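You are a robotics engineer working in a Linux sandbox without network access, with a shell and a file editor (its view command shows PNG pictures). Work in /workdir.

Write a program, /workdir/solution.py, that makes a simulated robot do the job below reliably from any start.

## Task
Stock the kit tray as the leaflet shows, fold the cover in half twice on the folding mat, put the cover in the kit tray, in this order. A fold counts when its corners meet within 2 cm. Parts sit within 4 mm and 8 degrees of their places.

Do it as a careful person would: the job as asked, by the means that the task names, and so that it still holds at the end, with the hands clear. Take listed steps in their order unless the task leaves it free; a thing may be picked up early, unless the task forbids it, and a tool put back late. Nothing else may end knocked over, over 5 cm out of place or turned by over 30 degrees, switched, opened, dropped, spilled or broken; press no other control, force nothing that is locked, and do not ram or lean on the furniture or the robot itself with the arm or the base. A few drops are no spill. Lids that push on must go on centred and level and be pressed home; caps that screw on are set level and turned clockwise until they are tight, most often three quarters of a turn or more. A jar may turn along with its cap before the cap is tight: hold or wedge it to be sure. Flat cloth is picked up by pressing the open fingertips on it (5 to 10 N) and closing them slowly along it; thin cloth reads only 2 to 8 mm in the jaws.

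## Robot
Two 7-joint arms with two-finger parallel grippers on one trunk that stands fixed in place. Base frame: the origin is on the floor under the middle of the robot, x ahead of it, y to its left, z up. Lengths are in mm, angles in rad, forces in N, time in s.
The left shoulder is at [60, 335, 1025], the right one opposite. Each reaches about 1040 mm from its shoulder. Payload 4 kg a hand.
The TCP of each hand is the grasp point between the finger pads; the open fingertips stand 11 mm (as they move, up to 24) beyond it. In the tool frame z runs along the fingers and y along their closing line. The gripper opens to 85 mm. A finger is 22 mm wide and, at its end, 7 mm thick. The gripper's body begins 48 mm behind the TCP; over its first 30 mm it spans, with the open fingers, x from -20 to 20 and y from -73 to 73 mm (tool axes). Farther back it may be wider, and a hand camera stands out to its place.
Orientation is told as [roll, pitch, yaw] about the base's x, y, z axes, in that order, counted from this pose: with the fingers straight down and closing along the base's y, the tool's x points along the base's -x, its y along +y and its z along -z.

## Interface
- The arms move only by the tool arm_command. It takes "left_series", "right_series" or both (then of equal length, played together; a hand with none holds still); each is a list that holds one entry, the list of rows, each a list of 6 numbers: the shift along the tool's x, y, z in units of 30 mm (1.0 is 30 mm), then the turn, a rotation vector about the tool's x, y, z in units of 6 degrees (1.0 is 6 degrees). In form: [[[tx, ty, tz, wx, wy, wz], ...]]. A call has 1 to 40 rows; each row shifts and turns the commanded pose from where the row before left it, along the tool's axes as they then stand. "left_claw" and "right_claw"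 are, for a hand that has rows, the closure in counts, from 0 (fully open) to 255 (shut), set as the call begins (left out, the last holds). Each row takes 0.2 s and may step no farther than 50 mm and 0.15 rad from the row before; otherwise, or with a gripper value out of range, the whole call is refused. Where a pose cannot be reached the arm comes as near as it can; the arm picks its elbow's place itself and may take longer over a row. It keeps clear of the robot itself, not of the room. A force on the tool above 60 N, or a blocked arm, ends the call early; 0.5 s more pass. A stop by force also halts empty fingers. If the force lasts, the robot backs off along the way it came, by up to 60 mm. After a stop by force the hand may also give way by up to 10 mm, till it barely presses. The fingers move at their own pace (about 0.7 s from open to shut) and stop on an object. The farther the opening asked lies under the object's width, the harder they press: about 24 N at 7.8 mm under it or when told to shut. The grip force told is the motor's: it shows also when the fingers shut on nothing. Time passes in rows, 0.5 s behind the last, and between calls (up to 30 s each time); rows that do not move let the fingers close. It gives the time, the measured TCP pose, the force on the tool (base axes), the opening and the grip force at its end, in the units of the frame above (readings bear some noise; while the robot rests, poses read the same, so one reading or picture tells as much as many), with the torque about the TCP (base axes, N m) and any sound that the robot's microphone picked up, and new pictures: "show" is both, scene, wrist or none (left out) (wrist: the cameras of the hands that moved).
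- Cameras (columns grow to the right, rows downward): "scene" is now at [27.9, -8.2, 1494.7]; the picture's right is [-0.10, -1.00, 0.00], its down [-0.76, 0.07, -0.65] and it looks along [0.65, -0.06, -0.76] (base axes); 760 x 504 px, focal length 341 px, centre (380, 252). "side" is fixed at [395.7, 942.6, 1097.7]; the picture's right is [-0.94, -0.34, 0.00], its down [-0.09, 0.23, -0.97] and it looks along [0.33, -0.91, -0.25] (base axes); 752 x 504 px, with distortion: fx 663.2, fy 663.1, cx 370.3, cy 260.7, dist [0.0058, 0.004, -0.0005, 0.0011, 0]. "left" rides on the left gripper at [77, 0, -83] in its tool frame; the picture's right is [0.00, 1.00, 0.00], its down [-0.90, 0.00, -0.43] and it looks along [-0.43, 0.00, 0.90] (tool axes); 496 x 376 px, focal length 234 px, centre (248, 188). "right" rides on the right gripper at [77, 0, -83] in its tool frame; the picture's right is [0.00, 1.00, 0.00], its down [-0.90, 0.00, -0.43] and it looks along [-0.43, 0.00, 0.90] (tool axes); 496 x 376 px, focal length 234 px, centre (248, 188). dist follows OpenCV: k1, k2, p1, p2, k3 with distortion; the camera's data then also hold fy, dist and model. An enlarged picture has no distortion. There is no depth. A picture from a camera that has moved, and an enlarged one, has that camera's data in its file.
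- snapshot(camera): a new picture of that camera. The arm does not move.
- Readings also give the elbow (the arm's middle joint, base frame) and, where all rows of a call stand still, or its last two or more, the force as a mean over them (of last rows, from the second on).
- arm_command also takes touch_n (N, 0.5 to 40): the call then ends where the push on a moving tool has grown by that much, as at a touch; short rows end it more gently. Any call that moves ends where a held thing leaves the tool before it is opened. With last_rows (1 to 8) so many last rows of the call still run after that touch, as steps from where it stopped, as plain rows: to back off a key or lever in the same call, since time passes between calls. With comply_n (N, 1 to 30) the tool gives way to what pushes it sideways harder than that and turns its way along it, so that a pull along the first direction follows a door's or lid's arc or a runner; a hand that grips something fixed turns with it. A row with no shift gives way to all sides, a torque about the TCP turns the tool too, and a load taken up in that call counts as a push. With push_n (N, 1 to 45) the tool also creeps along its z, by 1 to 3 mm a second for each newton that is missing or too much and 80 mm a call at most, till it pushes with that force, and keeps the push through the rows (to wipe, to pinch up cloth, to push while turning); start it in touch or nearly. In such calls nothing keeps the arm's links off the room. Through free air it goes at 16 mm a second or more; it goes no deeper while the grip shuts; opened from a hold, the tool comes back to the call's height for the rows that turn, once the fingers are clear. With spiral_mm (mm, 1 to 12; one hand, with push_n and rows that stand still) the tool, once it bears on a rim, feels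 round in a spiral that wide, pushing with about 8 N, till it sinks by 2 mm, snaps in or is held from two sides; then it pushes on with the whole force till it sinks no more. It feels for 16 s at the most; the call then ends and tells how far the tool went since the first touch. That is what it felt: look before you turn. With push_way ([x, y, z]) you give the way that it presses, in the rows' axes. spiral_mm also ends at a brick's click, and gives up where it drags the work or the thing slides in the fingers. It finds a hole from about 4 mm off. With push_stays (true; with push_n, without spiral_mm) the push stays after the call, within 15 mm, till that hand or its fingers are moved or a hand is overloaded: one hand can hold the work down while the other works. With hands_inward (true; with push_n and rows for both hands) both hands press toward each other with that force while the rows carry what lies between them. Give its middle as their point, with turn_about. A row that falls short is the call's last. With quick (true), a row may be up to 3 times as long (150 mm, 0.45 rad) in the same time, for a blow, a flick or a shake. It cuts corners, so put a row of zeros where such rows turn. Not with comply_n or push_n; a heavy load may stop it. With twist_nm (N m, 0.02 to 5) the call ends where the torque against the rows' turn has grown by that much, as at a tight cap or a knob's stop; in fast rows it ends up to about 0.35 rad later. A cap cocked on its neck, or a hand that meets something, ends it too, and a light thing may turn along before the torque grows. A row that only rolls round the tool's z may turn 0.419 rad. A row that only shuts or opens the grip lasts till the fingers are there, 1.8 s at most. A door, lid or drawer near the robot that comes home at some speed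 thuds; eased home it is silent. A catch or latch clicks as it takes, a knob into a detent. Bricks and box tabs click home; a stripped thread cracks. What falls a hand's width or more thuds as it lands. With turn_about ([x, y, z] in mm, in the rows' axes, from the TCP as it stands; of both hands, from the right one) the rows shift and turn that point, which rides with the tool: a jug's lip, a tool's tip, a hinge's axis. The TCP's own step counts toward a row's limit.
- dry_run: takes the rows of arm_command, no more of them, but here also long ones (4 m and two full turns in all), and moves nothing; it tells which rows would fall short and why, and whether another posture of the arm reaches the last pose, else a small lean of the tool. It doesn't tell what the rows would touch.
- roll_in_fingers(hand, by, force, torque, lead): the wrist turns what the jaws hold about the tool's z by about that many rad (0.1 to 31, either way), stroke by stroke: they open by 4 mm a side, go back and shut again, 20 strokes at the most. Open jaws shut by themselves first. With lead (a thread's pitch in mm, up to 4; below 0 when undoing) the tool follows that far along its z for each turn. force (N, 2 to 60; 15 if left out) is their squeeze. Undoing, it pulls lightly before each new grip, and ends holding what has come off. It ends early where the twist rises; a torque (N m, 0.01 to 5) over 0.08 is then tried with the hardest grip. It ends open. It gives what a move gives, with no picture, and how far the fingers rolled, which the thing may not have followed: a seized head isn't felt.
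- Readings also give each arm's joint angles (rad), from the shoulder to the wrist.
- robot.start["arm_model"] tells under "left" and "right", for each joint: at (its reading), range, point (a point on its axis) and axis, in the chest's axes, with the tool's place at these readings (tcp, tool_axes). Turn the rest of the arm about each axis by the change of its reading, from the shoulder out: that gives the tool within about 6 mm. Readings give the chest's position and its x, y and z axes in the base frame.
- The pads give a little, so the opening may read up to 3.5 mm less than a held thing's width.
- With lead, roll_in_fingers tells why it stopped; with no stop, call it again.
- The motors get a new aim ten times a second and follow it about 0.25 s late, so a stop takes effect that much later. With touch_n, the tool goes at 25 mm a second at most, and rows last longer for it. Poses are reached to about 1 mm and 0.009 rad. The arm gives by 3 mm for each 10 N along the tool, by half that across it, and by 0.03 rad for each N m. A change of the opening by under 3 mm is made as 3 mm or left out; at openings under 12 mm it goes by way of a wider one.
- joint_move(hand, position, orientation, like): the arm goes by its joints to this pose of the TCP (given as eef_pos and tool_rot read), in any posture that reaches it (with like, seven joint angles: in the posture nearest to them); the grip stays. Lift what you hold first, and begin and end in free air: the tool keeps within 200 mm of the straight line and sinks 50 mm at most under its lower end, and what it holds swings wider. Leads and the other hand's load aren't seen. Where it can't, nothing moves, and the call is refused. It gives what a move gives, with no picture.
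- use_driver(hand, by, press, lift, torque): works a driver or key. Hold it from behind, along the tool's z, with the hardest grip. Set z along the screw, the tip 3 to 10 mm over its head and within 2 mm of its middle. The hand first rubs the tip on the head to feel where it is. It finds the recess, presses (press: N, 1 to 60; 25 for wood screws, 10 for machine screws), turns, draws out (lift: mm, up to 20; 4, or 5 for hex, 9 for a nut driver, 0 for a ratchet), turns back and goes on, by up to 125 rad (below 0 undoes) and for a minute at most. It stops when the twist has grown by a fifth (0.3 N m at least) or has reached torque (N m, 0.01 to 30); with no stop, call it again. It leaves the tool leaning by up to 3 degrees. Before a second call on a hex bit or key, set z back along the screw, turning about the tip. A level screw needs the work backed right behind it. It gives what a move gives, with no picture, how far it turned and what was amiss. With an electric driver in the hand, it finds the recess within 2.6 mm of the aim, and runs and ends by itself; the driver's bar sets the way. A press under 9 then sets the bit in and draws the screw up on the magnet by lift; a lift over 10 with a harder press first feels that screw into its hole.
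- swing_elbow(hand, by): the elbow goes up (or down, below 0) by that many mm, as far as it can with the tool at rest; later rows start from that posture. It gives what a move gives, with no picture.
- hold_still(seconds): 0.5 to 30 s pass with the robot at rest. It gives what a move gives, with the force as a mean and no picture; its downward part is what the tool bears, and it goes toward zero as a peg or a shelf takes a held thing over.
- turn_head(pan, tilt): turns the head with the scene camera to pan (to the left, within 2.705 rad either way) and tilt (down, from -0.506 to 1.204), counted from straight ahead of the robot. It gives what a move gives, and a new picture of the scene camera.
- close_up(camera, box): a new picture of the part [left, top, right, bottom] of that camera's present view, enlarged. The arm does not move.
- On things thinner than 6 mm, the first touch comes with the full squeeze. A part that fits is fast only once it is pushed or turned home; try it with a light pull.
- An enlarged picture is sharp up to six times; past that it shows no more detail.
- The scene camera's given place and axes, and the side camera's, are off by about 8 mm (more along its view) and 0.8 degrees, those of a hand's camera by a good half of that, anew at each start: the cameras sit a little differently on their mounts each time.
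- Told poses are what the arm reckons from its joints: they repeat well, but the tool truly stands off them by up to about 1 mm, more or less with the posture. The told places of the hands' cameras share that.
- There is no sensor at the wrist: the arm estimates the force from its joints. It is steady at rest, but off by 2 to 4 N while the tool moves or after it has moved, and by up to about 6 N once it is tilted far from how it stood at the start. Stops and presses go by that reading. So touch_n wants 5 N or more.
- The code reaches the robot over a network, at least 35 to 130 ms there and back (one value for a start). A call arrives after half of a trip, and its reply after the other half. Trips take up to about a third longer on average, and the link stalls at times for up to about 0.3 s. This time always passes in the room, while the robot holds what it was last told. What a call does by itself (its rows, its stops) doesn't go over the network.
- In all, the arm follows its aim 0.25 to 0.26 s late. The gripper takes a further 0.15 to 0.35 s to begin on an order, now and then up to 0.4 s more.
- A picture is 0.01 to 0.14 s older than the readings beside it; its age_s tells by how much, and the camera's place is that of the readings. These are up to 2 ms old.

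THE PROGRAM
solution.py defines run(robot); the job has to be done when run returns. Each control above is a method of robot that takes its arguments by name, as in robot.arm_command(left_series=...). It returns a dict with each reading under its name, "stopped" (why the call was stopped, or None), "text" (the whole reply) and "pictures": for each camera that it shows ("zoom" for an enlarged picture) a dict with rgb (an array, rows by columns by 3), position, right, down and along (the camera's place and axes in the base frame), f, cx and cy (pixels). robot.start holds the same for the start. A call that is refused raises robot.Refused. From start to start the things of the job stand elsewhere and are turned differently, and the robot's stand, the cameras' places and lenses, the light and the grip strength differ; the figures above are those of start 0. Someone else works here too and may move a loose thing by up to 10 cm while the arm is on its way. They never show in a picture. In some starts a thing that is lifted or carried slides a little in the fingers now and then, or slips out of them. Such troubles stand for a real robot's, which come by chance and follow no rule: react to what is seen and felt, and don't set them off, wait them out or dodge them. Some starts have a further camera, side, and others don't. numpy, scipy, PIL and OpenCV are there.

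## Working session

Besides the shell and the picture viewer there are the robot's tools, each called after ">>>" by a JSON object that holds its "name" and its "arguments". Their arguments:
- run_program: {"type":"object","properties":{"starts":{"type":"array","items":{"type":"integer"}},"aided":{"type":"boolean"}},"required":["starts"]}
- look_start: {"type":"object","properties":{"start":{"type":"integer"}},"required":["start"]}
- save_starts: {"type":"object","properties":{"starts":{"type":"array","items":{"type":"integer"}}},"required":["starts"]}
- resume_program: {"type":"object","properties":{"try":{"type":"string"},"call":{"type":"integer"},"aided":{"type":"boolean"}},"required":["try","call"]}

Start 0 reads:
t: 0.0
left_eef_pos: [430.0, 162.5, 1085.0]
left_tool_rot: [0.0, 0.0, 0.002]
left_force: [0.0, 0.0, 0.0]
left_torque: [0.0, 0.0, 0.0]
left_gripper_width: 85.1
left_finger_force: 0.2
left_joint angles: [-0.045, 0.284, -0.634, 1.457, 0.168, 1.456, 2.552]
left_elbow: [174.0, 341.9, 1430.0]
right_eef_pos: [453.0, -301.3, 1047.4]
right_tool_rot: [-0.002, -0.002, 0.002]
right_force: [0.0, 0.0, 0.0]
right_torque: [0.0, 0.0, 0.0]
right_gripper_width: 85.1
right_finger_force: 0.1
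right_joint angles: [-0.803, 0.644, -1.524, 1.583, 0.646, 1.532, 2.405]
right_elbow: [224.0, -516.1, 1365.0]
chest position: [-0.2, 0.0, 1024.9]
chest axes: [[1.0, 0.0, 0.0], [0.0, 1.0, 0.0], [0.0, 0.0, 1.0]]
head pan, tilt: [-0.098, 0.864]
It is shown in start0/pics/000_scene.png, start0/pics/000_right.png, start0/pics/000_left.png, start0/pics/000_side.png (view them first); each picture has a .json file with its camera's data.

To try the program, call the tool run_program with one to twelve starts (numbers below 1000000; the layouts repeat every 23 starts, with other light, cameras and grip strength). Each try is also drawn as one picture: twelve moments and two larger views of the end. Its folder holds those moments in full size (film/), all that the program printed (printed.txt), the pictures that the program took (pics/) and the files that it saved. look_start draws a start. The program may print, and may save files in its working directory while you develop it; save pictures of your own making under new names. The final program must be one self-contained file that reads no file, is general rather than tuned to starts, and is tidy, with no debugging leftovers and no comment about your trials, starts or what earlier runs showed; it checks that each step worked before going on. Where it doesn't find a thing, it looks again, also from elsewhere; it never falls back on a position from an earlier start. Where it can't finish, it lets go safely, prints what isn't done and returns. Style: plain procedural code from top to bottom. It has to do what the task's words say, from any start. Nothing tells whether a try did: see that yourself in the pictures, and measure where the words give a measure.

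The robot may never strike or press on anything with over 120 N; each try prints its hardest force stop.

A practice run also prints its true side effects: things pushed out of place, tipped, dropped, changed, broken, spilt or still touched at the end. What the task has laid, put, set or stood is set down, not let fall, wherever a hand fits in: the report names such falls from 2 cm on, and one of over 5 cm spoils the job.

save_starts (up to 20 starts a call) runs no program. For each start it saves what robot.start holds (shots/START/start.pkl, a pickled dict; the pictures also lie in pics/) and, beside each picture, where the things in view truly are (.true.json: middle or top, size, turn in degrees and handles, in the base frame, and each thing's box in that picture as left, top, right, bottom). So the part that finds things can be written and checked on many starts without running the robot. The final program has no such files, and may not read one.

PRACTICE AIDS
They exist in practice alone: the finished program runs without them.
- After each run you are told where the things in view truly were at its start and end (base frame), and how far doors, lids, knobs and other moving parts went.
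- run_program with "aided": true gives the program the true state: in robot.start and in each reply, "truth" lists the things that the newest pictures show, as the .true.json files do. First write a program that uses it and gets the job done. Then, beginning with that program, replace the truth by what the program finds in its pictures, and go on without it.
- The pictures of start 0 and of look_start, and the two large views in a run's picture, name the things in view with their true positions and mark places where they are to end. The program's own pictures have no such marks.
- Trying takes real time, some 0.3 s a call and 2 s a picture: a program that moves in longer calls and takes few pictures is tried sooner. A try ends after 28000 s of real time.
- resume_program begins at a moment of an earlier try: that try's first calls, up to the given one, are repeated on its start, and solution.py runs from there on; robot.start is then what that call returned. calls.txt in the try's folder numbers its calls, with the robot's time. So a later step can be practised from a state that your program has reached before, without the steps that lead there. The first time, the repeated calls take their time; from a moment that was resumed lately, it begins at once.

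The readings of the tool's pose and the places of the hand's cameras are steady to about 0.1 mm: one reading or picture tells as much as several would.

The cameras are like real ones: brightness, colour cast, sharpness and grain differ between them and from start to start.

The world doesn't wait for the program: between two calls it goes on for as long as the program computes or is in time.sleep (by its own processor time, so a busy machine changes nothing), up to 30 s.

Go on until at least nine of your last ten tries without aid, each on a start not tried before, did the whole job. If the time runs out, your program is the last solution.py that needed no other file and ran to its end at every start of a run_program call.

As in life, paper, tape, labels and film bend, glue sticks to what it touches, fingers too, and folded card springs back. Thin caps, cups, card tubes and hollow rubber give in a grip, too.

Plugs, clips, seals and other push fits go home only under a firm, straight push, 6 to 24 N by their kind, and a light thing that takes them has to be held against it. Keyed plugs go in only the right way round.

```bash
cd /workdir; ls -laR . | head -60; cat start0/pics/*.json; nproc; free -g; python3 -V; pip list 2>/dev/null
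```

```text
.:
total 16
drwxr-xr-x  4 agent agent 4096 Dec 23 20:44 .
drwxr-xr-x 22 root  root  4096 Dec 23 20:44 ..
drwxr-xr-x  2 agent agent 4096 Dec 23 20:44 pics
drwxr-xr-x  3 agent agent 4096 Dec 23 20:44 start0

./pics:
total 8
drwxr-xr-x 2 agent agent 4096 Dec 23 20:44 .
drwxr-xr-x 4 agent agent 4096 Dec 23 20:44 ..

./start0:
total 12
drwxr-xr-x 3 agent agent 4096 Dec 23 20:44 .
drwxr-xr-x 4 agent agent 4096 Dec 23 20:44 ..
drwxr-xr-x 2 agent agent 4096 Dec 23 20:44 pics

./start0/pics:
total 1588
drwxr-xr-x 2 agent agent   4096 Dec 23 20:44 .
drwxr-xr-x 3 agent agent   4096 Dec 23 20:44 ..
-rw-r--r-- 1 agent agent    192 Jan  1  1970 000_left.json
-rw-r--r-- 1 agent agent 266801 Jan  1  1970 000_left.png
-rw-r--r-- 1 agent agent    194 Jan  1  1970 000_right.json
-rw-r--r-- 1 agent agent 289863 Jan  1  1970 000_right.png
-rw-r--r-- 1 agent agent    195 Jan  1  1970 000_scene.json
-rw-r--r-- 1 agent agent 502558 Jan  1  1970 000_scene.png
-rw-r--r-- 1 agent agent    273 Jan  1  1970 000_side.json
-rw-r--r-- 1 agent agent 535877 Jan  1  1970 000_side.png
{"position": [353.0, 162.0, 1168.5], "right": [-0.002, 1.0, 0.0009], "down": [0.9022, 0.0013, 0.4314], "along": [0.4314, 0.0016, -0.9022], "f": 233.9, "cx": 248.0, "cy": 188.0, "age_s": 0.101}{"position": [375.0, -302.2, 1130.8], "right": [-0.0026, 1.0, 0.0003], "down": [0.9016, 0.0022, 0.4325], "along": [0.4325, 0.0014, -0.9016], "f": 233.9, "cx": 248.0, "cy": 188.0, "age_s": 0.084}{"position": [27.9, -8.2, 1494.7], "right": [-0.0974, -0.9952, 0.0], "down": [-0.7566, 0.0741, -0.6497], "along": [0.6466, -0.0633, -0.7602], "f": 341.4, "cx": 380.0, "cy": 252.0, "age_s": 0.095}{"position": [395.7, 942.6, 1097.7], "right": [-0.9395, -0.3426, 0.0], "down": [-0.085, 0.2331, -0.9687], "along": [0.3319, -0.9101, -0.2481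], "f": 663.2, "cx": 370.3, "cy": 260.7, "fy": 663.1, "dist": [0.0058, 0.004, -0.0005, 0.0011, 0], "model": "radial", "age_s": 0.105}2
               total        used        free      shared  buff/cache   available
Mem:               3           0           3           0           0           3
Swap:              0           0           0
Python 3.13.15
```

View /workdir/start0/pics/000_scene.png

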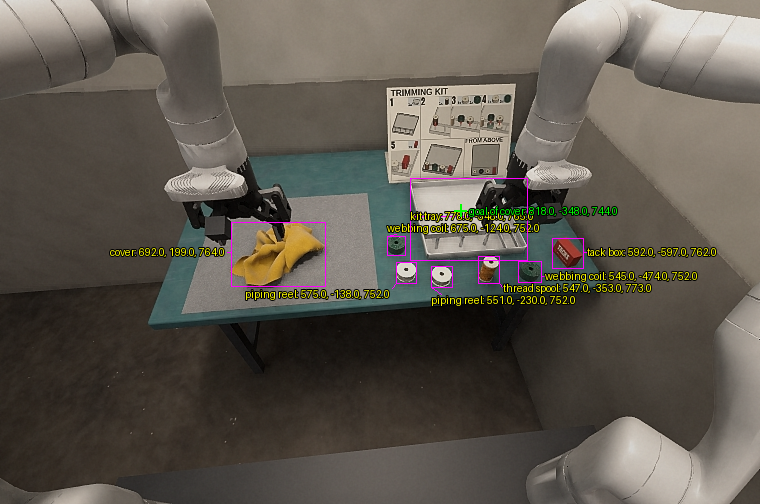

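View /workdir/start0/pics/000_right.png

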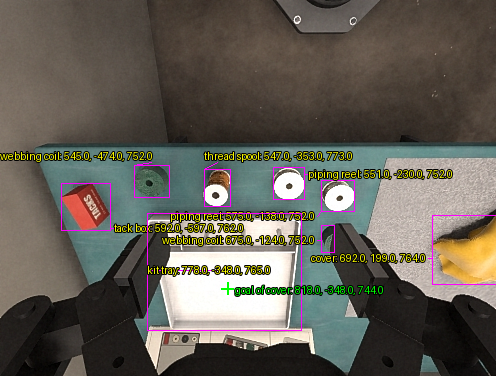

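View /workdir/start0/pics/000_left.png

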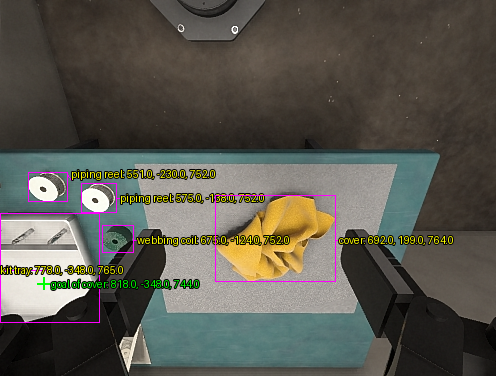

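View /workdir/start0/pics/000_side.png

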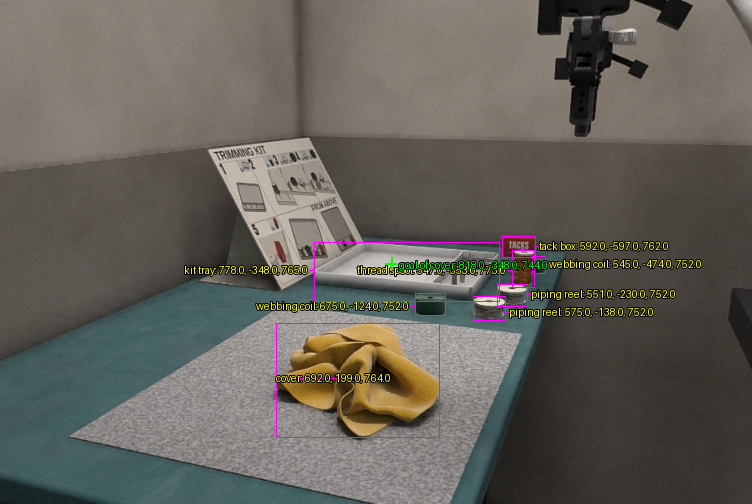

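>>> {"name": "save_starts", "arguments": {"starts": [0,1,2,3,4,5,6,7,8,9,10,11]}}

```text
shots/0: start.pkl, pics/000_scene.true.json, pics/000_right.true.json, pics/000_left.true.json, pics/000_side.true.json
shots/1: start.pkl, pics/000_scene.true.json, pics/000_right.true.json, pics/000_left.true.json, pics/000_side.true.json
shots/2: start.pkl, pics/000_scene.true.json, pics/000_right.true.json, pics/000_left.true.json, pics/000_side.true.json
shots/3: start.pkl, pics/000_scene.true.json, pics/000_right.true.json, pics/000_left.true.json, pics/000_side.true.json
shots/4: start.pkl, pics/000_scene.true.json, pics/000_right.true.json, pics/000_left.true.json, pics/000_side.true.json
shots/5: start.pkl, pics/000_scene.true.json, pics/000_right.true.json, pics/000_left.true.json, pics/000_side.true.json
shots/6: start.pkl, pics/000_scene.true.json, pics/000_right.true.json, pics/000_left.true.json, pics/000_side.true.json
shots/7: start.pkl, pics/000_scene.true.json, pics/000_right.true.json, pics/000_left.true.json, pics/000_side.true.json
shots/8: start.pkl, pics/000_scene.true.json, pics/000_right.true.json, pics/000_left.true.json, pics/000_side.true.json
shots/9: start.pkl, pics/000_scene.true.json, pics/000_right.true.json, pics/000_left.true.json, pics/000_side.true.json
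shots/10: start.pkl, pics/000_scene.true.json, pics/000_right.true.json, pics/000_left.true.json, pics/000_side.true.json
shots/11: start.pkl, pics/000_scene.true.json, pics/000_right.true.json, pics/000_left.true.json, pics/000_side.true.json
```

>>> {"name": "save_starts", "arguments": {"starts": [12,13,14,15,16,17,18,19,20,21,22,23,24]}}

```text
shots/12: start.pkl, pics/000_scene.true.json, pics/000_right.true.json, pics/000_left.true.json, pics/000_side.true.json
shots/13: start.pkl, pics/000_scene.true.json, pics/000_right.true.json, pics/000_left.true.json, pics/000_side.true.json
shots/14: start.pkl, pics/000_scene.true.json, pics/000_right.true.json, pics/000_left.true.json, pics/000_side.true.json
shots/15: start.pkl, pics/000_scene.true.json, pics/000_right.true.json, pics/000_left.true.json, pics/000_side.true.json
shots/16: start.pkl, pics/000_scene.true.json, pics/000_right.true.json, pics/000_left.true.json, pics/000_side.true.json
shots/17: start.pkl, pics/000_scene.true.json, pics/000_right.true.json, pics/000_left.true.json, pics/000_side.true.json
shots/18: start.pkl, pics/000_scene.true.json, pics/000_right.true.json, pics/000_left.true.json, pics/000_side.true.json
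shots/19: start.pkl, pics/000_scene.true.json, pics/000_right.true.json, pics/000_left.true.json, pics/000_side.true.json
shots/20: start.pkl, pics/000_scene.true.json, pics/000_right.true.json, pics/000_left.true.json, pics/000_side.true.json
shots/21: start.pkl, pics/000_scene.true.json, pics/000_right.true.json, pics/000_left.true.json, pics/000_side.true.json
shots/22: start.pkl, pics/000_scene.true.json, pics/000_right.true.json, pics/000_left.true.json, pics/000_side.true.json
shots/23: start.pkl, pics/000_scene.true.json, pics/000_right.true.json, pics/000_left.true.json, pics/000_side.true.json
shots/24: start.pkl, pics/000_scene.true.json, pics/000_right.true.json, pics/000_left.true.json, pics/000_side.true.json
```

```bash
cd /workdir; mkdir -p dev view; cat > dev/sheet.py <<'E'
import sys,numpy as np,cv2
def sheet(files,out,cols=3,scale=1.0,crop=None,labels=None):
    ims=[]
    for i,f in enumerate(files):
        im=cv2.imread(f) if isinstance(f,str) else f
        if crop: im=im[crop[1]:crop[3],crop[0]:crop[2]]
        im=cv2.resize(im,None,fx=scale,fy=scale,interpolation=cv2.INTER_CUBIC if scale>1 else cv2.INTER_AREA)
        lab=labels[i] if labels else (f[-32:] if isinstance(f,str) else str(i))
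        im=im.copy()
        cv2.putText(im,str(lab),(3,14),0,0.45,(0,0,0),3);cv2.putText(im,str(lab),(3,14),0,0.45,(0,255,255),1)
        ims.append(im)
    h=max(i.shape[0] for i in ims);w=max(i.shape[1] for i in ims)
    rows=(len(ims)+cols-1)//cols
    S=np.zeros((rows*h,cols*w,3),np.uint8)
    for i,im in enumerate(ims): S[i//cols*h:i//cols*h+im.shape[0],i%cols*w:i%cols*w+im.shape[1]]=im
    cv2.imwrite(out,S)
if __name__=='__main__':
    sheet(sys.argv[4:],sys.argv[1],int(sys.argv[2]),float(sys.argv[3]))
E
python3 - <<'E'
import sys; sys.path.insert(0,'dev')
from sheet import sheet
sheet([f'shots/{i}/pics/000_scene.png' for i in range(12)],'view/a.png',3,1.0,(100,40,680,360))
sheet([f'shots/{i}/pics/000_scene.png' for i in range(12,24)],'view/b.png',3,1.0,(100,40,680,360))
import json,pickle
for i in range(25):
    d=pickle.load(open(f'shots/{i}/start.pkl','rb'))
    T=json.load(open(f'shots/{i}/pics/000_scene.true.json'))['things']
    print(i,d['chest position'],d['head pan, tilt'],[round(x) for x in d['pictures']['scene']['position']], d['pictures']['scene']['f'],d['pictures']['left']['f'])
    print('   ',' | '.join(f"{t['name'][:6]} {[int(x) for x in t.get('centre',t.get('top'))]} {t.get('yaw','')}" for t in T if 'top' not in t))
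E
```

```text
0 [-0.2, 0.0, 1024.9] [-0.098, 0.864] [28, -8, 1495] 341.4 233.9
    thread [547, -353, 773] 141.0 | webbin [675, -124, 752] -157.0 | piping [575, -138, 752] -118.0 | webbin [545, -474, 752] -28.0 | piping [551, -230, 752] 92.0 | tack b [592, -597, 762] 103.0 | cover [692, 199, 764]  | kit tr [778, -348, 765] -90.0
1 [-0.1, 0.1, 1024.8] [-0.211, 0.846] [28, -18, 1496] 373.6 233.9
    thread [567, -433, 773] 112.0 | webbin [657, -196, 752] 8.0 | piping [560, -214, 752] -111.0 | webbin [526, -599, 752] 162.0 | piping [558, -349, 752] 47.0 | tack b [632, -630, 762] 128.0 | cover [684, 142, 766]  | kit tr [778, -398, 765] -90.0
2 [-0.1, -0.0, 1024.8] [-0.105, 0.852] [28, -9, 1496] 315.7 233.9
    thread [536, -335, 773] -91.0 | webbin [626, -126, 752] -74.0 | piping [550, -145, 752] -75.0 | webbin [544, -426, 752] 173.0 | piping [554, -262, 752] -90.0 | tack b [650, -558, 762] -150.0 | cover [687, 155, 764]  | kit tr [778, -348, 765] -90.0
3 [0.0, 0.1, 1024.7] [-0.063, 0.86] [28, -5, 1495] 310.0 233.9
    thread [541, -358, 773] -116.0 | webbin [523, -107, 752] -27.0 | piping [715, -144, 752] 146.0 | webbin [568, -454, 752] -96.0 | piping [541, -241, 752] -134.0 | tack b [635, -614, 762] 100.0 | cover [712, 245, 764] 
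4 [-0.1, 0.0, 1024.8] [-0.195, 0.766] [32, -18, 1503] 386.3 233.9
    thread [567, -376, 773] -73.0 | webbin [543, -77, 753] -52.0 | piping [667, -143, 752] -61.0 | webbin [544, -477, 752] 25.0 | piping [557, -186, 752] -105.0 | tack b [597, -603, 762] -168.0 | cover [674, 211, 766] 
5 [-0.0, 0.1, 1024.8] [-0.113, 0.857] [28, -10, 1495] 360.5 233.9
    thread [564, -357, 773] -162.0 | webbin [645, -83, 753] 154.0 | piping [569, -175, 752] -106.0 | webbin [586, -555, 752] 106.0 | piping [550, -273, 752] -70.0 | tack b [535, -439, 762] 150.0 | cover [679, 269, 765]  | kit tr [778, -348, 765] -90.0
6 [-0.2, 0.1, 1024.8] [-0.131, 0.883] [26, -11, 1493] 311.9 233.9
    thread [571, -280, 773] 165.0 | webbin [546, -72, 754] 170.0 | piping [564, -202, 752] 96.0 | webbin [565, -393, 752] -99.0 | piping [719, -145, 752] 79.0 | tack b [615, -622, 762] 85.0 | cover [666, 175, 764]  | kit tr [778, -348, 765] -90.0
7 [0.1, -0.0, 1024.9] [-0.019, 0.88] [27, -2, 1493] 302.3 233.9
    thread [624, -535, 773] 140.0 | webbin [547, -82, 752] 168.0 | piping [730, -52, 752] 36.0 | webbin [549, -569, 752] 12.0 | piping [559, -190, 752] 18.0 | tack b [526, -433, 762] -82.0 | cover [698, 254, 765] 
8 [0.1, -0.1, 1024.9] [-0.075, 0.866] [28, -6, 1494] 347.2 233.9
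    thread [565, -279, 773] 65.0 | webbin [562, -105, 752] -144.0 | piping [553, -194, 752] -44.0 | webbin [578, -536, 752] -160.0 | piping [670, -79, 752] 112.0 | tack b [560, -443, 762] 119.0 | cover [686, 298, 765]  | kit tr [778, -298, 765] -90.0
9 [-0.0, -0.1, 1024.8] [0.044, 0.876] [28, 4, 1494] 309.5 233.9
    thread [617, -517, 773] -146.0 | webbin [641, -26, 752] 90.0 | piping [550, -13, 752] -76.0 | webbin [538, -298, 752] 94.0 | piping [573, -184, 752] -177.0 | tack b [629, -442, 762] -70.0 | cover [704, 271, 765]  | kit tr [778, -248, 765] -90.0
10 [0.0, -0.1, 1024.6] [-0.028, 0.867] [28, -2, 1494] 371.6 233.9
    thread [640, -40, 773] -153.0 | webbin [567, -219, 752] -69.0 | piping [531, -4, 752] -89.0 | webbin [559, -327, 752] 69.0 | piping [531, -484, 752] -146.0 | tack b [620, -443, 762] -69.0 | cover [696, 282, 765]  | kit tr [778, -248, 765] -90.0
11 [0.2, -0.1, 1024.7] [-0.11, 0.88] [27, -9, 1493] 292.6 233.9
    thread [510, -126, 773] -164.0 | webbin [669, -123, 752] 0.0 | piping [588, -147, 752] -96.0 | webbin [564, -449, 752] 155.0 | piping [559, -267, 752] -110.0 | tack b [578, -564, 762] -10.0 | cover [675, 274, 764]  | kit tr [778, -348, 765] -90.0
12 [0.1, 0.3, 1024.7] [-0.005, 0.85] [29, 0, 1496] 360.0 233.9
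    thread [537, -358, 773] -9.0 | webbin [527, -58, 752] 22.0 | piping [688, -75, 752] 138.0 | webbin [567, -142, 752] 39.0 | piping [552, -231, 752] -59.0 | tack b [565, -494, 762] -70.0 | cover [681, 249, 764] 
13 [0.1, 0.0, 1024.7] [-0.18, 0.89] [25, -15, 1492] 332.3 233.9
    thread [628, -588, 773] -25.0 | webbin [688, -87, 752] -101.0 | piping [612, -156, 752] -15.0 | webbin [551, -501, 752] 123.0 | piping [531, -313, 752] 7.0 | tack b [526, -604, 762] -178.0 | cover [708, 252, 769]  | kit tr [778, -348, 765] -90.0
14 [0.1, 0.0, 1024.8] [-0.103, 1.004] [19, -8, 1484] 371.2 233.9
    thread [564, -101, 773] -171.0 | webbin [639, -123, 752] 11.0 | piping [550, -199, 752] -66.0 | webbin [698, -579, 752] -136.0 | piping [553, -346, 752] 123.0 | tack b [560, -459, 762] 141.0 | cover [690, 195, 764]  | kit tr [778, -348, 765] -90.0
15 [-0.1, 0.0, 1024.8] [-0.054, 0.799] [32, -5, 1500] 327.2 233.9
    thread [631, -74, 774] -135.0 | webbin [722, -142, 752] -86.0 | piping [604, -149, 752] 27.0 | webbin [561, -342, 752] -74.0 | piping [541, -239, 752] -107.0 | tack b [729, -593, 762] -108.0 | cover [669, 286, 762] 
16 [-0.2, 0.1, 1024.6] [-0.412, 0.778] [26, -36, 1502] 299.9 233.9
    thread [566, -448, 773] 49.0 | webbin [543, -212, 752] -106.0 | piping [752, -212, 752] 132.0 | webbin [565, -528, 752] 67.0 | piping [558, -320, 752] 136.0 | tack b [570, -678, 762] -79.0 | cover [656, 75, 763]  | kit tr [778, -448, 765] -90.0
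17 [-0.0, 0.1, 1024.9] [-0.044, 0.864] [28, -4, 1495] 322.6 233.9
    thread [703, -97, 773] 102.0 | webbin [552, -57, 752] -15.0 | piping [491, -150, 752] 32.0 | webbin [617, -513, 752] -151.0 | piping [561, -282, 752] -142.0 | tack b [557, -380, 762] 46.0 | cover [657, 202, 765]  | kit tr [778, -298, 765] -90.0
18 [0.0, -0.1, 1024.9] [-0.096, 0.841] [29, -8, 1497] 315.4 233.9
    thread [522, -617, 773] -85.0 | webbin [572, -318, 752] 177.0 | piping [636, -146, 752] 65.0 | webbin [539, -418, 752] -95.0 | piping [552, -188, 752] -133.0 | tack b [583, -569, 762] 6.0 | cover [710, 241, 763]  | kit tr [778, -348, 765] -90.0
19 [-0.0, -0.0, 1024.8] [0.0, 0.728] [36, 0, 1507] 369.1 233.9
    thread [532, -356, 773] -96.0 | webbin [549, -123, 752] -146.0 | piping [646, -127, 752] -113.0 | webbin [556, -447, 752] -123.0 | piping [567, -277, 752] 76.0 | tack b [631, -605, 762] -105.0 | cover [651, 284, 764]  | kit tr [778, -348, 765] -90.0
20 [-0.1, 0.0, 1024.7] [-0.009, 0.843] [30, -1, 1496] 344.1 233.9
    thread [569, -408, 773] -30.0 | webbin [547, -51, 752] -69.0 | piping [668, -39, 752] 165.0 | webbin [703, -496, 752] -110.0 | piping [531, -322, 752] 84.0 | tack b [530, -502, 762] -10.0 | cover [678, 377, 765]  | kit tr [778, -248, 765] -90.0
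21 [-0.0, 0.1, 1024.9] [0.01, 0.862] [28, 1, 1495] 385.4 233.9
    thread [607, -534, 773] -93.0 | webbin [640, -23, 752] 90.0 | piping [565, -142, 752] -94.0 | webbin [557, -305, 752] 178.0 | piping [534, -221, 752] -144.0 | tack b [603, -450, 762] 177.0 | cover [674, 373, 763] 
22 [-0.0, -0.1, 1024.8] [0.033, 0.798] [32, 3, 1500] 348.2 233.9
    thread [567, -275, 773] 21.0 | webbin [551, -33, 752] 70.0 | piping [665, -86, 752] -61.0 | webbin [634, -544, 752] 144.0 | piping [546, -157, 752] -21.0 | tack b [566, -438, 762] 15.0 | cover [696, 297, 763]  | kit tr [778, -298, 765] -90.0
23 [-0.1, 0.0, 1024.9] [-0.094, 0.857] [28, -8, 1495] 360.3 233.9
    thread [547, -353, 773] 141.0 | webbin [675, -124, 752] -157.0 | piping [575, -138, 752] -118.0 | webbin [545, -474, 752] -28.0 | piping [551, -230, 752] 92.0 | tack b [592, -597, 762] 103.0 | cover [692, 199, 764]  | kit tr [778, -348, 765] -90.0
24 [-0.0, 0.0, 1024.8] [-0.141, 0.855] [28, -12, 1496] 341.0 233.9
    thread [567, -433, 773] 112.0 | webbin [657, -196, 752] 8.0 | piping [560, -214, 752] -111.0 | webbin [526, -599, 752] 162.0 | piping [558, -349, 752] 47.0 | tack b [632, -630, 762] 128.0 | cover [684, 142, 766]  | kit tr [778, -398, 765] -90.0
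```

View /workdir/view/a.png

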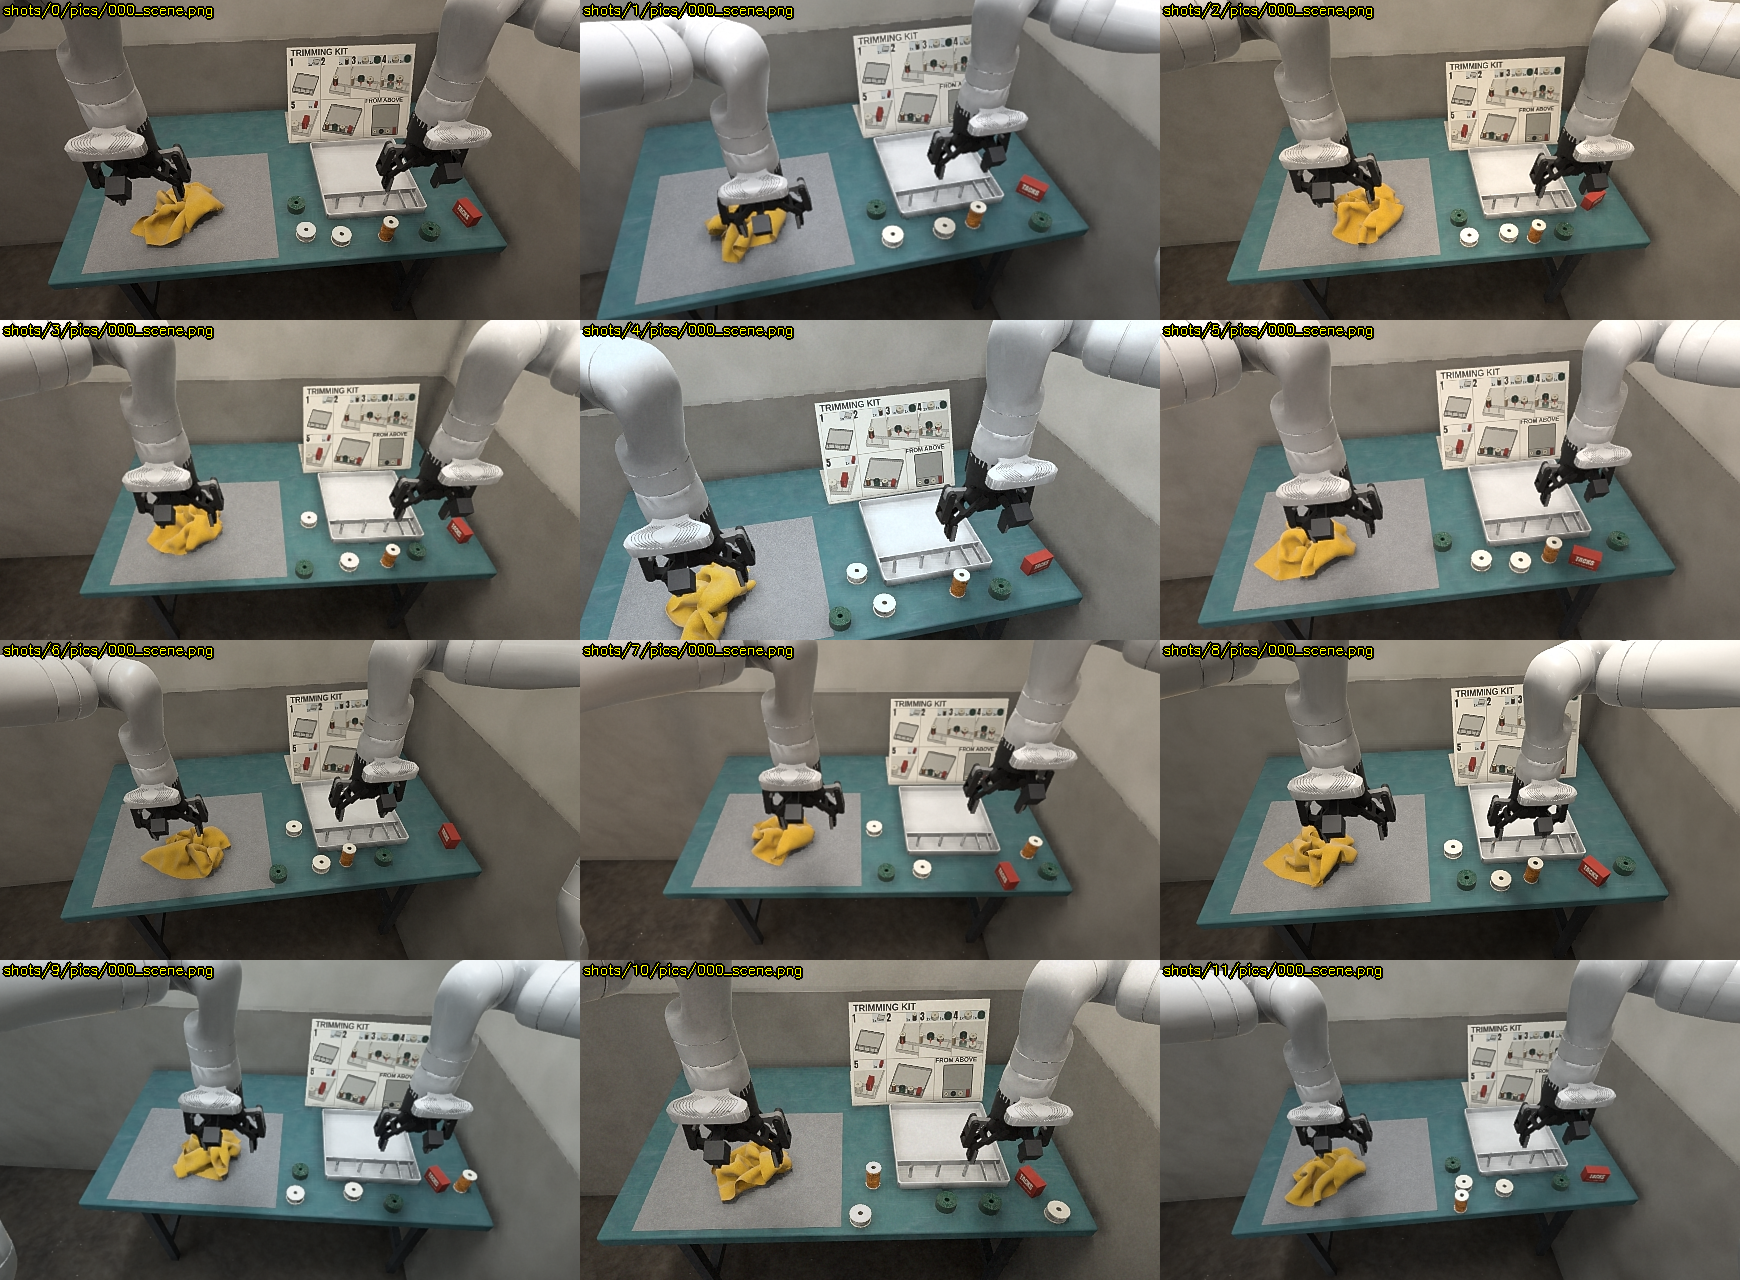

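View /workdir/view/b.png

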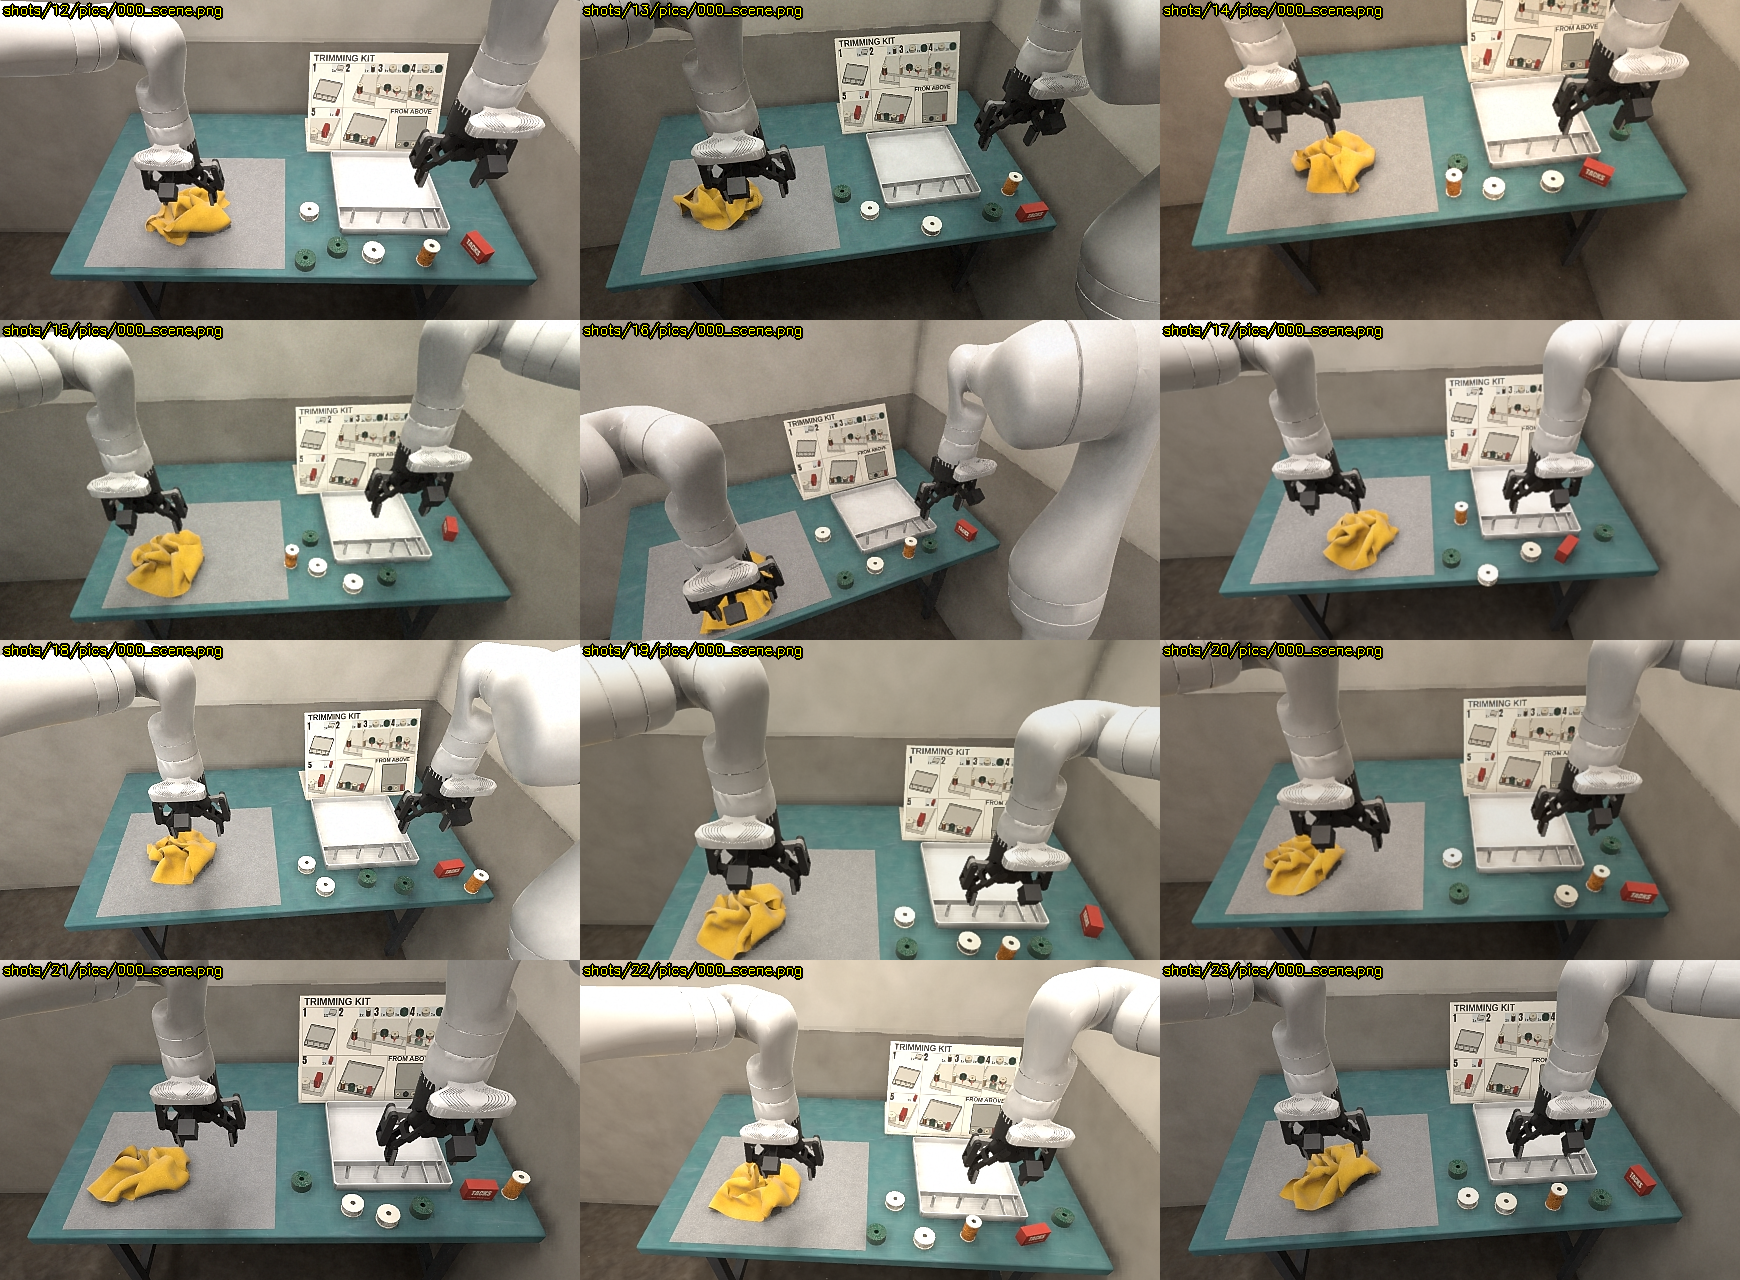

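```bash
cd /workdir; cat > dev/base0.py <<'E'
import numpy as np, cv2, time
from scipy.spatial.transform import Rotation as Rot
R0 = np.diag([-1.0, 1.0, -1.0])
S = {}
def rot(roll=0, pitch=0, yaw=0):
    return Rot.from_euler('xyz', [roll, pitch, yaw]).as_matrix() @ R0
def pose(h):
    return np.array(S['r'][h + '_eef_pos']), rot(*S['r'][h + '_tool_rot'])
def rows_to(p, R, p1, R1, n):
    rv = Rot.from_matrix(R.T @ R1).as_rotvec() / n
    out = []
    for i in range(n):
        out.append(list(R.T @ (p1 - p) / n / 30) + list(np.degrees(rv) / 6))
        R = R @ Rot.from_rotvec(rv).as_matrix()
    return out
def go(robot, step=45, **kw):
    tg = {h: kw.pop(h) for h in ('left', 'right') if h in kw}
    n = 1
    for h, (p1, R1) in tg.items():
        p, R = pose(h)
        n = max(n, int(np.ceil(np.linalg.norm(np.array(p1) - p) / step)), int(np.ceil(Rot.from_matrix(R.T @ R1).magnitude() / 0.14)))
    for h, (p1, R1) in tg.items():
        kw[h + '_series'] = [rows_to(*pose(h), np.array(p1, float), R1, n)]
    S['r'] = robot.arm_command(**kw)
    return S['r']
E
cat dev/base0.py > solution.py; cat >> solution.py <<'E'
def run(robot):
    S['r'] = robot.start
    print([a for a in dir(robot) if not a.startswith('_')])
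    r = go(robot, left=([420, 620, 1100], rot()), right=([350, -560, 1100], rot()), show='scene')
    print(r['text'])
    r = robot.close_up(camera='scene', box=[375, 75, 525, 190])
    print(r['text'], {k: v for k, v in r['pictures']['zoom'].items() if k != 'rgb'}, r['pictures']['zoom']['rgb'].shape)
    r = robot.close_up(camera='scene', box=[390, 170, 540, 270])
    r = robot.close_up(camera='scene', box=[180, 180, 380, 320])
    r = go(robot, right=([620, -348, 950], rot()), left=([680, 200, 1000], rot(0, 0.44, 0)), show='wrist')
    print(r['text'])
    r = go(robot, right=([720, -348, 1050], rot(0, -0.6, 0)), show='wrist')
    print(r['text'])
    r = robot.close_up(camera='right', box=[120, 30, 380, 230])
    r = go(robot, right=([680, -348, 900], rot(0, 0.44, 0)), show='wrist', right_claw=255)
    print(r['text'])
    r = robot.close_up(camera='right', box=[100, 100, 400, 280])
    print(robot.dry_run(right_series=[[[-8,0,0,0,0,0],[0,10,0,0,0,0],[0,10,0,0,0,0],[0,10,0,0,0,0]]])['text'])
E
```

```text
(no output)
```

>>> {"name": "run_program", "arguments": {"starts": [0], "aided": true}}

```text
start 0: the program ran to its end; ended at 13 s after 10 calls; force stops 0; side effects: none; picture: runs/003_start0/film.png
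truly, at the start (base frame, mm): thread spool middle [547.0, -353.0, 773.0], turned 141.0 degrees; webbing coil middle [675.0, -124.0, 752.0], turned -157.0 degrees; piping reel middle [575.0, -138.0, 752.0], turned -118.0 degrees; webbing coil middle [545.0, -474.0, 752.0], turned -28.0 degrees; piping reel middle [551.0, -230.0, 752.0], turned 92.0 degrees; tack box middle [592.0, -597.0, 762.0], turned 103.0 degrees; cover middle [692.0, 199.0, 764.0], its own corners [[776.0, 234.0, 743.0], [728.0, 108.0, 743.0], [747.0, 175.0, 790.0], [626.0, 341.0, 748.0]], 23% lying open; kit tray top [818.0, -348.0, 744.0], turned -90.0 degrees; kit tray middle [778.0, -348.0, 765.0], turned -90.0 degrees
truly, at the end (base frame, mm): thread spool middle [547.0, -353.0, 773.0], turned 141.0 degrees; webbing coil middle [675.0, -124.0, 752.0], turned -157.0 degrees; piping reel middle [575.0, -138.0, 752.0], turned -118.0 degrees; webbing coil middle [545.0, -474.0, 752.0], turned -28.0 degrees; piping reel middle [551.0, -230.0, 752.0], turned 92.0 degrees; tack box middle [592.0, -597.0, 762.0], turned 103.0 degrees; cover middle [692.0, 199.0, 764.0], its own corners [[776.0, 234.0, 743.0], [728.0, 108.0, 743.0], [747.0, 175.0, 790.0], [626.0, 341.0, 748.0]], 23% lying open; folding mat top [718.0, 192.0, 742.0], turned -90.0 degrees; kit tray top [818.0, -348.0, 744.0], turned -90.0 degrees; kit tray middle [778.0, -348.0, 765.0], turned -90.0 degrees; leaflet middle [1062.0, -350.0, 873.0], turned -92.0 degrees
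by 43.0 mm and 0.035 rad)
right_eef_pos: [575.5, -381.5, 973.6]
right_tool_rot: [0.0, 0.0, 0.002]
right_force: [-0.8, 0.6, -1.4]
right_torque: [-0.14, -0.2, 0.02]
right_gripper_width: 85.1
right_finger_force: 0.0
right_joint angles: [-0.691, 0.935, -1.372, 1.318, 0.909, 1.567, 2.585]
right_elbow: [311.0, -552.0, 1280.1]
left joints allow a turn about the tool's z of: [0.0, -6.283]
right joints allow a turn about the tool's z of: [6.283, -0.524]
chest position: [-0.2, 0.0, 1024.9]
chest axes: [[1.0, 0.0, 0.0], [0.0, 1.0, 0.0], [0.0, 0.0, 1.0]]
head pan, tilt: [-0.098, 0.864]
t: 10.0
left_eef_pos: [613.8, 303.8, 1023.4]
left_tool_rot: [0.002, 0.327, 0.0]
left_force: [-1.7, 0.5, -0.8]
left_torque: [-0.15, -0.16, -0.13]
left_gripper_width: 85.1
left_finger_force: 0.1
left_joint angles: [0.005, 0.96, -0.155, 0.461, 0.103, 2.051, 3.06]
left_elbow: [403.9, 333.0, 1266.9]
right_eef_pos: [719.8, -348.8, 1051.0]
right_tool_rot: [0.002, -0.599, -0.003]
right_force: [-0.7, 0.1, -1.3]
right_torque: [-0.02, -0.22, 0.19]
right_gripper_width: 85.1
right_finger_force: 0.0
right_joint angles: [-0.693, 0.859, -1.405, 1.395, 1.232, 1.093, 2.405]
right_elbow: [295.3, -539.2, 1303.9]
right joints allow a turn about the tool's z of: [6.283, -0.698]
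chest position: [-0.2, 0.0, 1024.9]
chest axes: [[1.0, 0.0, 0.0], [0.0, 1.0, 0.0], [0.0, 0.0, 1.0]]
head pan, tilt: [-0.098, 0.864]
t: 13.1
left_eef_pos: [614.0, 303.9, 1023.2]
left_tool_rot: [0.002, 0.327, 0.0]
left_force: [-1.3, -0.2, -1.0]
left_torque: [-0.03, -0.16, -0.21]
left_gripper_width: 85.1
left_finger_force: 0.1
left_joint angles: [0.005, 0.96, -0.155, 0.461, 0.103, 2.053, 3.06]
left_elbow: [403.9, 333.0, 1266.9]
right_eef_pos: [685.2, -348.1, 925.2]
right_tool_rot: [-0.004, 0.256, -0.004]
right_force: [-0.1, 2.2, -1.2]
right_torque: [-0.48, 0.02, 0.23]
right_gripper_width: 0.0
right_finger_force: 19.2
right_joint angles: [-0.082, 1.278, -1.112, 0.166, 1.056, 2.044, 3.063]
right_elbow: [458.9, -371.8, 1152.0]
right hand out of reach, approached as far as the arm can: row 7 (row 7: joint 6, 7 at its end (1 is at the shoulder); short by 7.0 mm and 0.052 rad)
right joints allow a turn about the tool's z of: [6.109, 0.0]
chest position: [-0.2, 0.0, 1024.9]
chest axes: [[1.0, 0.0, 0.0], [0.0, 1.0, 0.0], [0.0, 0.0, 1.0]]
head pan, tilt: [-0.098, 0.864]
right hand would fall short: row 1, 2, 3, 4 (row 1: joint 6, 7 at its end (1 is at the shoulder); short by 239.0 mm and 0.0 rad; no clear posture reaches the last pose from here)
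```

```bash
cd /workdir; ls -R runs/003_start0; cat runs/003_start0/calls.txt | cut -c1-200; head -70 runs/003_start0/printed.txt
```

```text
runs/003_start0:
calls.txt
film
film.png
pics
printed.txt
solution.py

runs/003_start0/film:
00_0s.png
01_0s.png
02_3s.png
03_3s.png
04_3s.png
05_3s.png
06_10s.png
07_10s.png
08_10s.png
09_10s.png
10_13s.png
11_13s.png

runs/003_start0/pics:
000_left.json
000_left.png
000_right.json
000_right.png
000_scene.json
000_scene.png
000_side.json
000_side.png
001_scene.json
001_scene.png
002_zoom.json
002_zoom.png
003_zoom.json
003_zoom.png
004_zoom.json
004_zoom.png
005_left.json
005_left.png
005_right.json
005_right.png
006_right.json
006_right.png
008_zoom.json
008_zoom.png
009_right.json
009_right.png
010_zoom.json
010_zoom.png
1 3.2 s arm_command
2 3.4 s close_up
3 3.5 s close_up
4 3.6 s close_up
5 7.6 s arm_command
6 10.0 s arm_command
7 10.1 s close_up
8 13.1 s arm_command
9 13.2 s close_up
10 13.3 s dry_run
['Refused', 'start']
t: 3.2
left_eef_pos: [419.1, 620.8, 1099.8]
left_tool_rot: [-0.003, -0.002, 0.002]
left_force: [-0.2, -1.2, -1.4]
left_torque: [0.08, 0.12, 0.01]
left_gripper_width: 85.1
left_finger_force: 0.1
left_joint angles: [-1.319, 0.901, -1.766, 1.215, 0.963, 1.936, 3.06]
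left_elbow: [129.1, 648.9, 1291.0]
right_eef_pos: [349.1, -560.3, 1100.1]
right_tool_rot: [0.002, -0.002, 0.0]
right_force: [0.7, 0.3, -0.3]
right_torque: [-0.08, 0.13, 0.08]
right_gripper_width: 85.1
right_finger_force: 0.1
right_joint angles: [-1.56, 0.768, -1.852, 1.513, 0.756, 1.805, 2.969]
right_elbow: [48.9, -617.9, 1331.9]
left joints allow a turn about the tool's z of: [0.0, -6.283]
right joints allow a turn about the tool's z of: [6.283, -0.349]
chest position: [-0.2, 0.0, 1024.9]
chest axes: [[1.0, 0.0, 0.0], [0.0, 1.0, 0.0], [0.0, 0.0, 1.0]]
head pan, tilt: [-0.098, 0.864]
4.38 times; it has an f, cx and cy of its own {'position': array([  27.9,   -8.2, 1494.7]), 'right': array([-0.0974, -0.9952,  0.    ]), 'down': array([-0.7566,  0.0741, -0.6497]), 'along': array([ 0.6466, -0.0633, -0.7602]), 'f': 1496.1, 'cx': 73.2, 'cy': 775.7, 'age_s': 0.09} (504, 760, 3)
t: 7.6
left_eef_pos: [613.8, 303.5, 1023.4]
left_tool_rot: [0.002, 0.327, -0.002]
left_force: [-0.7, 0.0, -0.8]
left_torque: [-0.07, -0.03, -0.14]
left_gripper_width: 85.1
left_finger_force: 0.1
left_joint angles: [0.007, 0.96, -0.154, 0.461, 0.103, 2.051, 3.06]
left_elbow: [403.9, 333.0, 1266.9]
left hand out of reach, approached as far as the arm can: row 10 (row 10: joint 6, 7 at its end (1 is at the shoulder); short by 43.0 mm and 0.035 rad)
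right_eef_pos: [575.5, -381.5, 973.6]
right_tool_rot: [0.0, 0.0, 0.002]
right_force: [-0.8, 0.6, -1.4]
right_torque: [-0.14, -0.2, 0.02]
right_gripper_width: 85.1
right_finger_force: 0.0
right_joint angles: [-0.691, 0.935, -1.372, 1.318, 0.909, 1.567, 2.585]
right_elbow: [311.0, -552.0, 1280.1]
left joints allow a turn about the tool's z of: [0.0, -6.283]
right joints allow a turn about the tool's z of: [6.283, -0.524]
chest position: [-0.2, 0.0, 1024.9]
chest axes: [[1.0, 0.0, 0.0], [0.0, 1.0, 0.0], [0.0, 0.0, 1.0]]
head pan, tilt: [-0.098, 0.864]
t: 10.0
left_eef_pos: [613.8, 303.8, 1023.4]
left_tool_rot: [0.002, 0.327, 0.0]
left_force: [-1.7, 0.5, -0.8]
left_torque: [-0.15, -0.16, -0.13]
left_gripper_width: 85.1
left_finger_force: 0.1
left_joint angles: [0.005, 0.96, -0.155, 0.461, 0.103, 2.051, 3.06]
left_elbow: [403.9, 333.0, 1266.9]
right_eef_pos: [719.8, -348.8, 1051.0]
right_tool_rot: [0.002, -0.599, -0.003]
right_force: [-0.7, 0.1, -1.3]
right_torque: [-0.02, -0.22, 0.19]
right_gripper_width: 85.1
right_finger_force: 0.0
right_joint angles: [-0.693, 0.859, -1.405, 1.395, 1.232, 1.093, 2.405]
right_elbow: [295.3, -539.2, 1303.9]
right joints allow a turn about the tool's z of: [6.283, -0.698]
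chest position: [-0.2, 0.0, 1024.9]
chest axes: [[1.0, 0.0, 0.0], [0.0, 1.0, 0.0], [0.0, 0.0, 1.0]]
head pan, tilt: [-0.098, 0.864]
t: 13.1
left_eef_pos: [614.0, 303.9, 1023.2]
```

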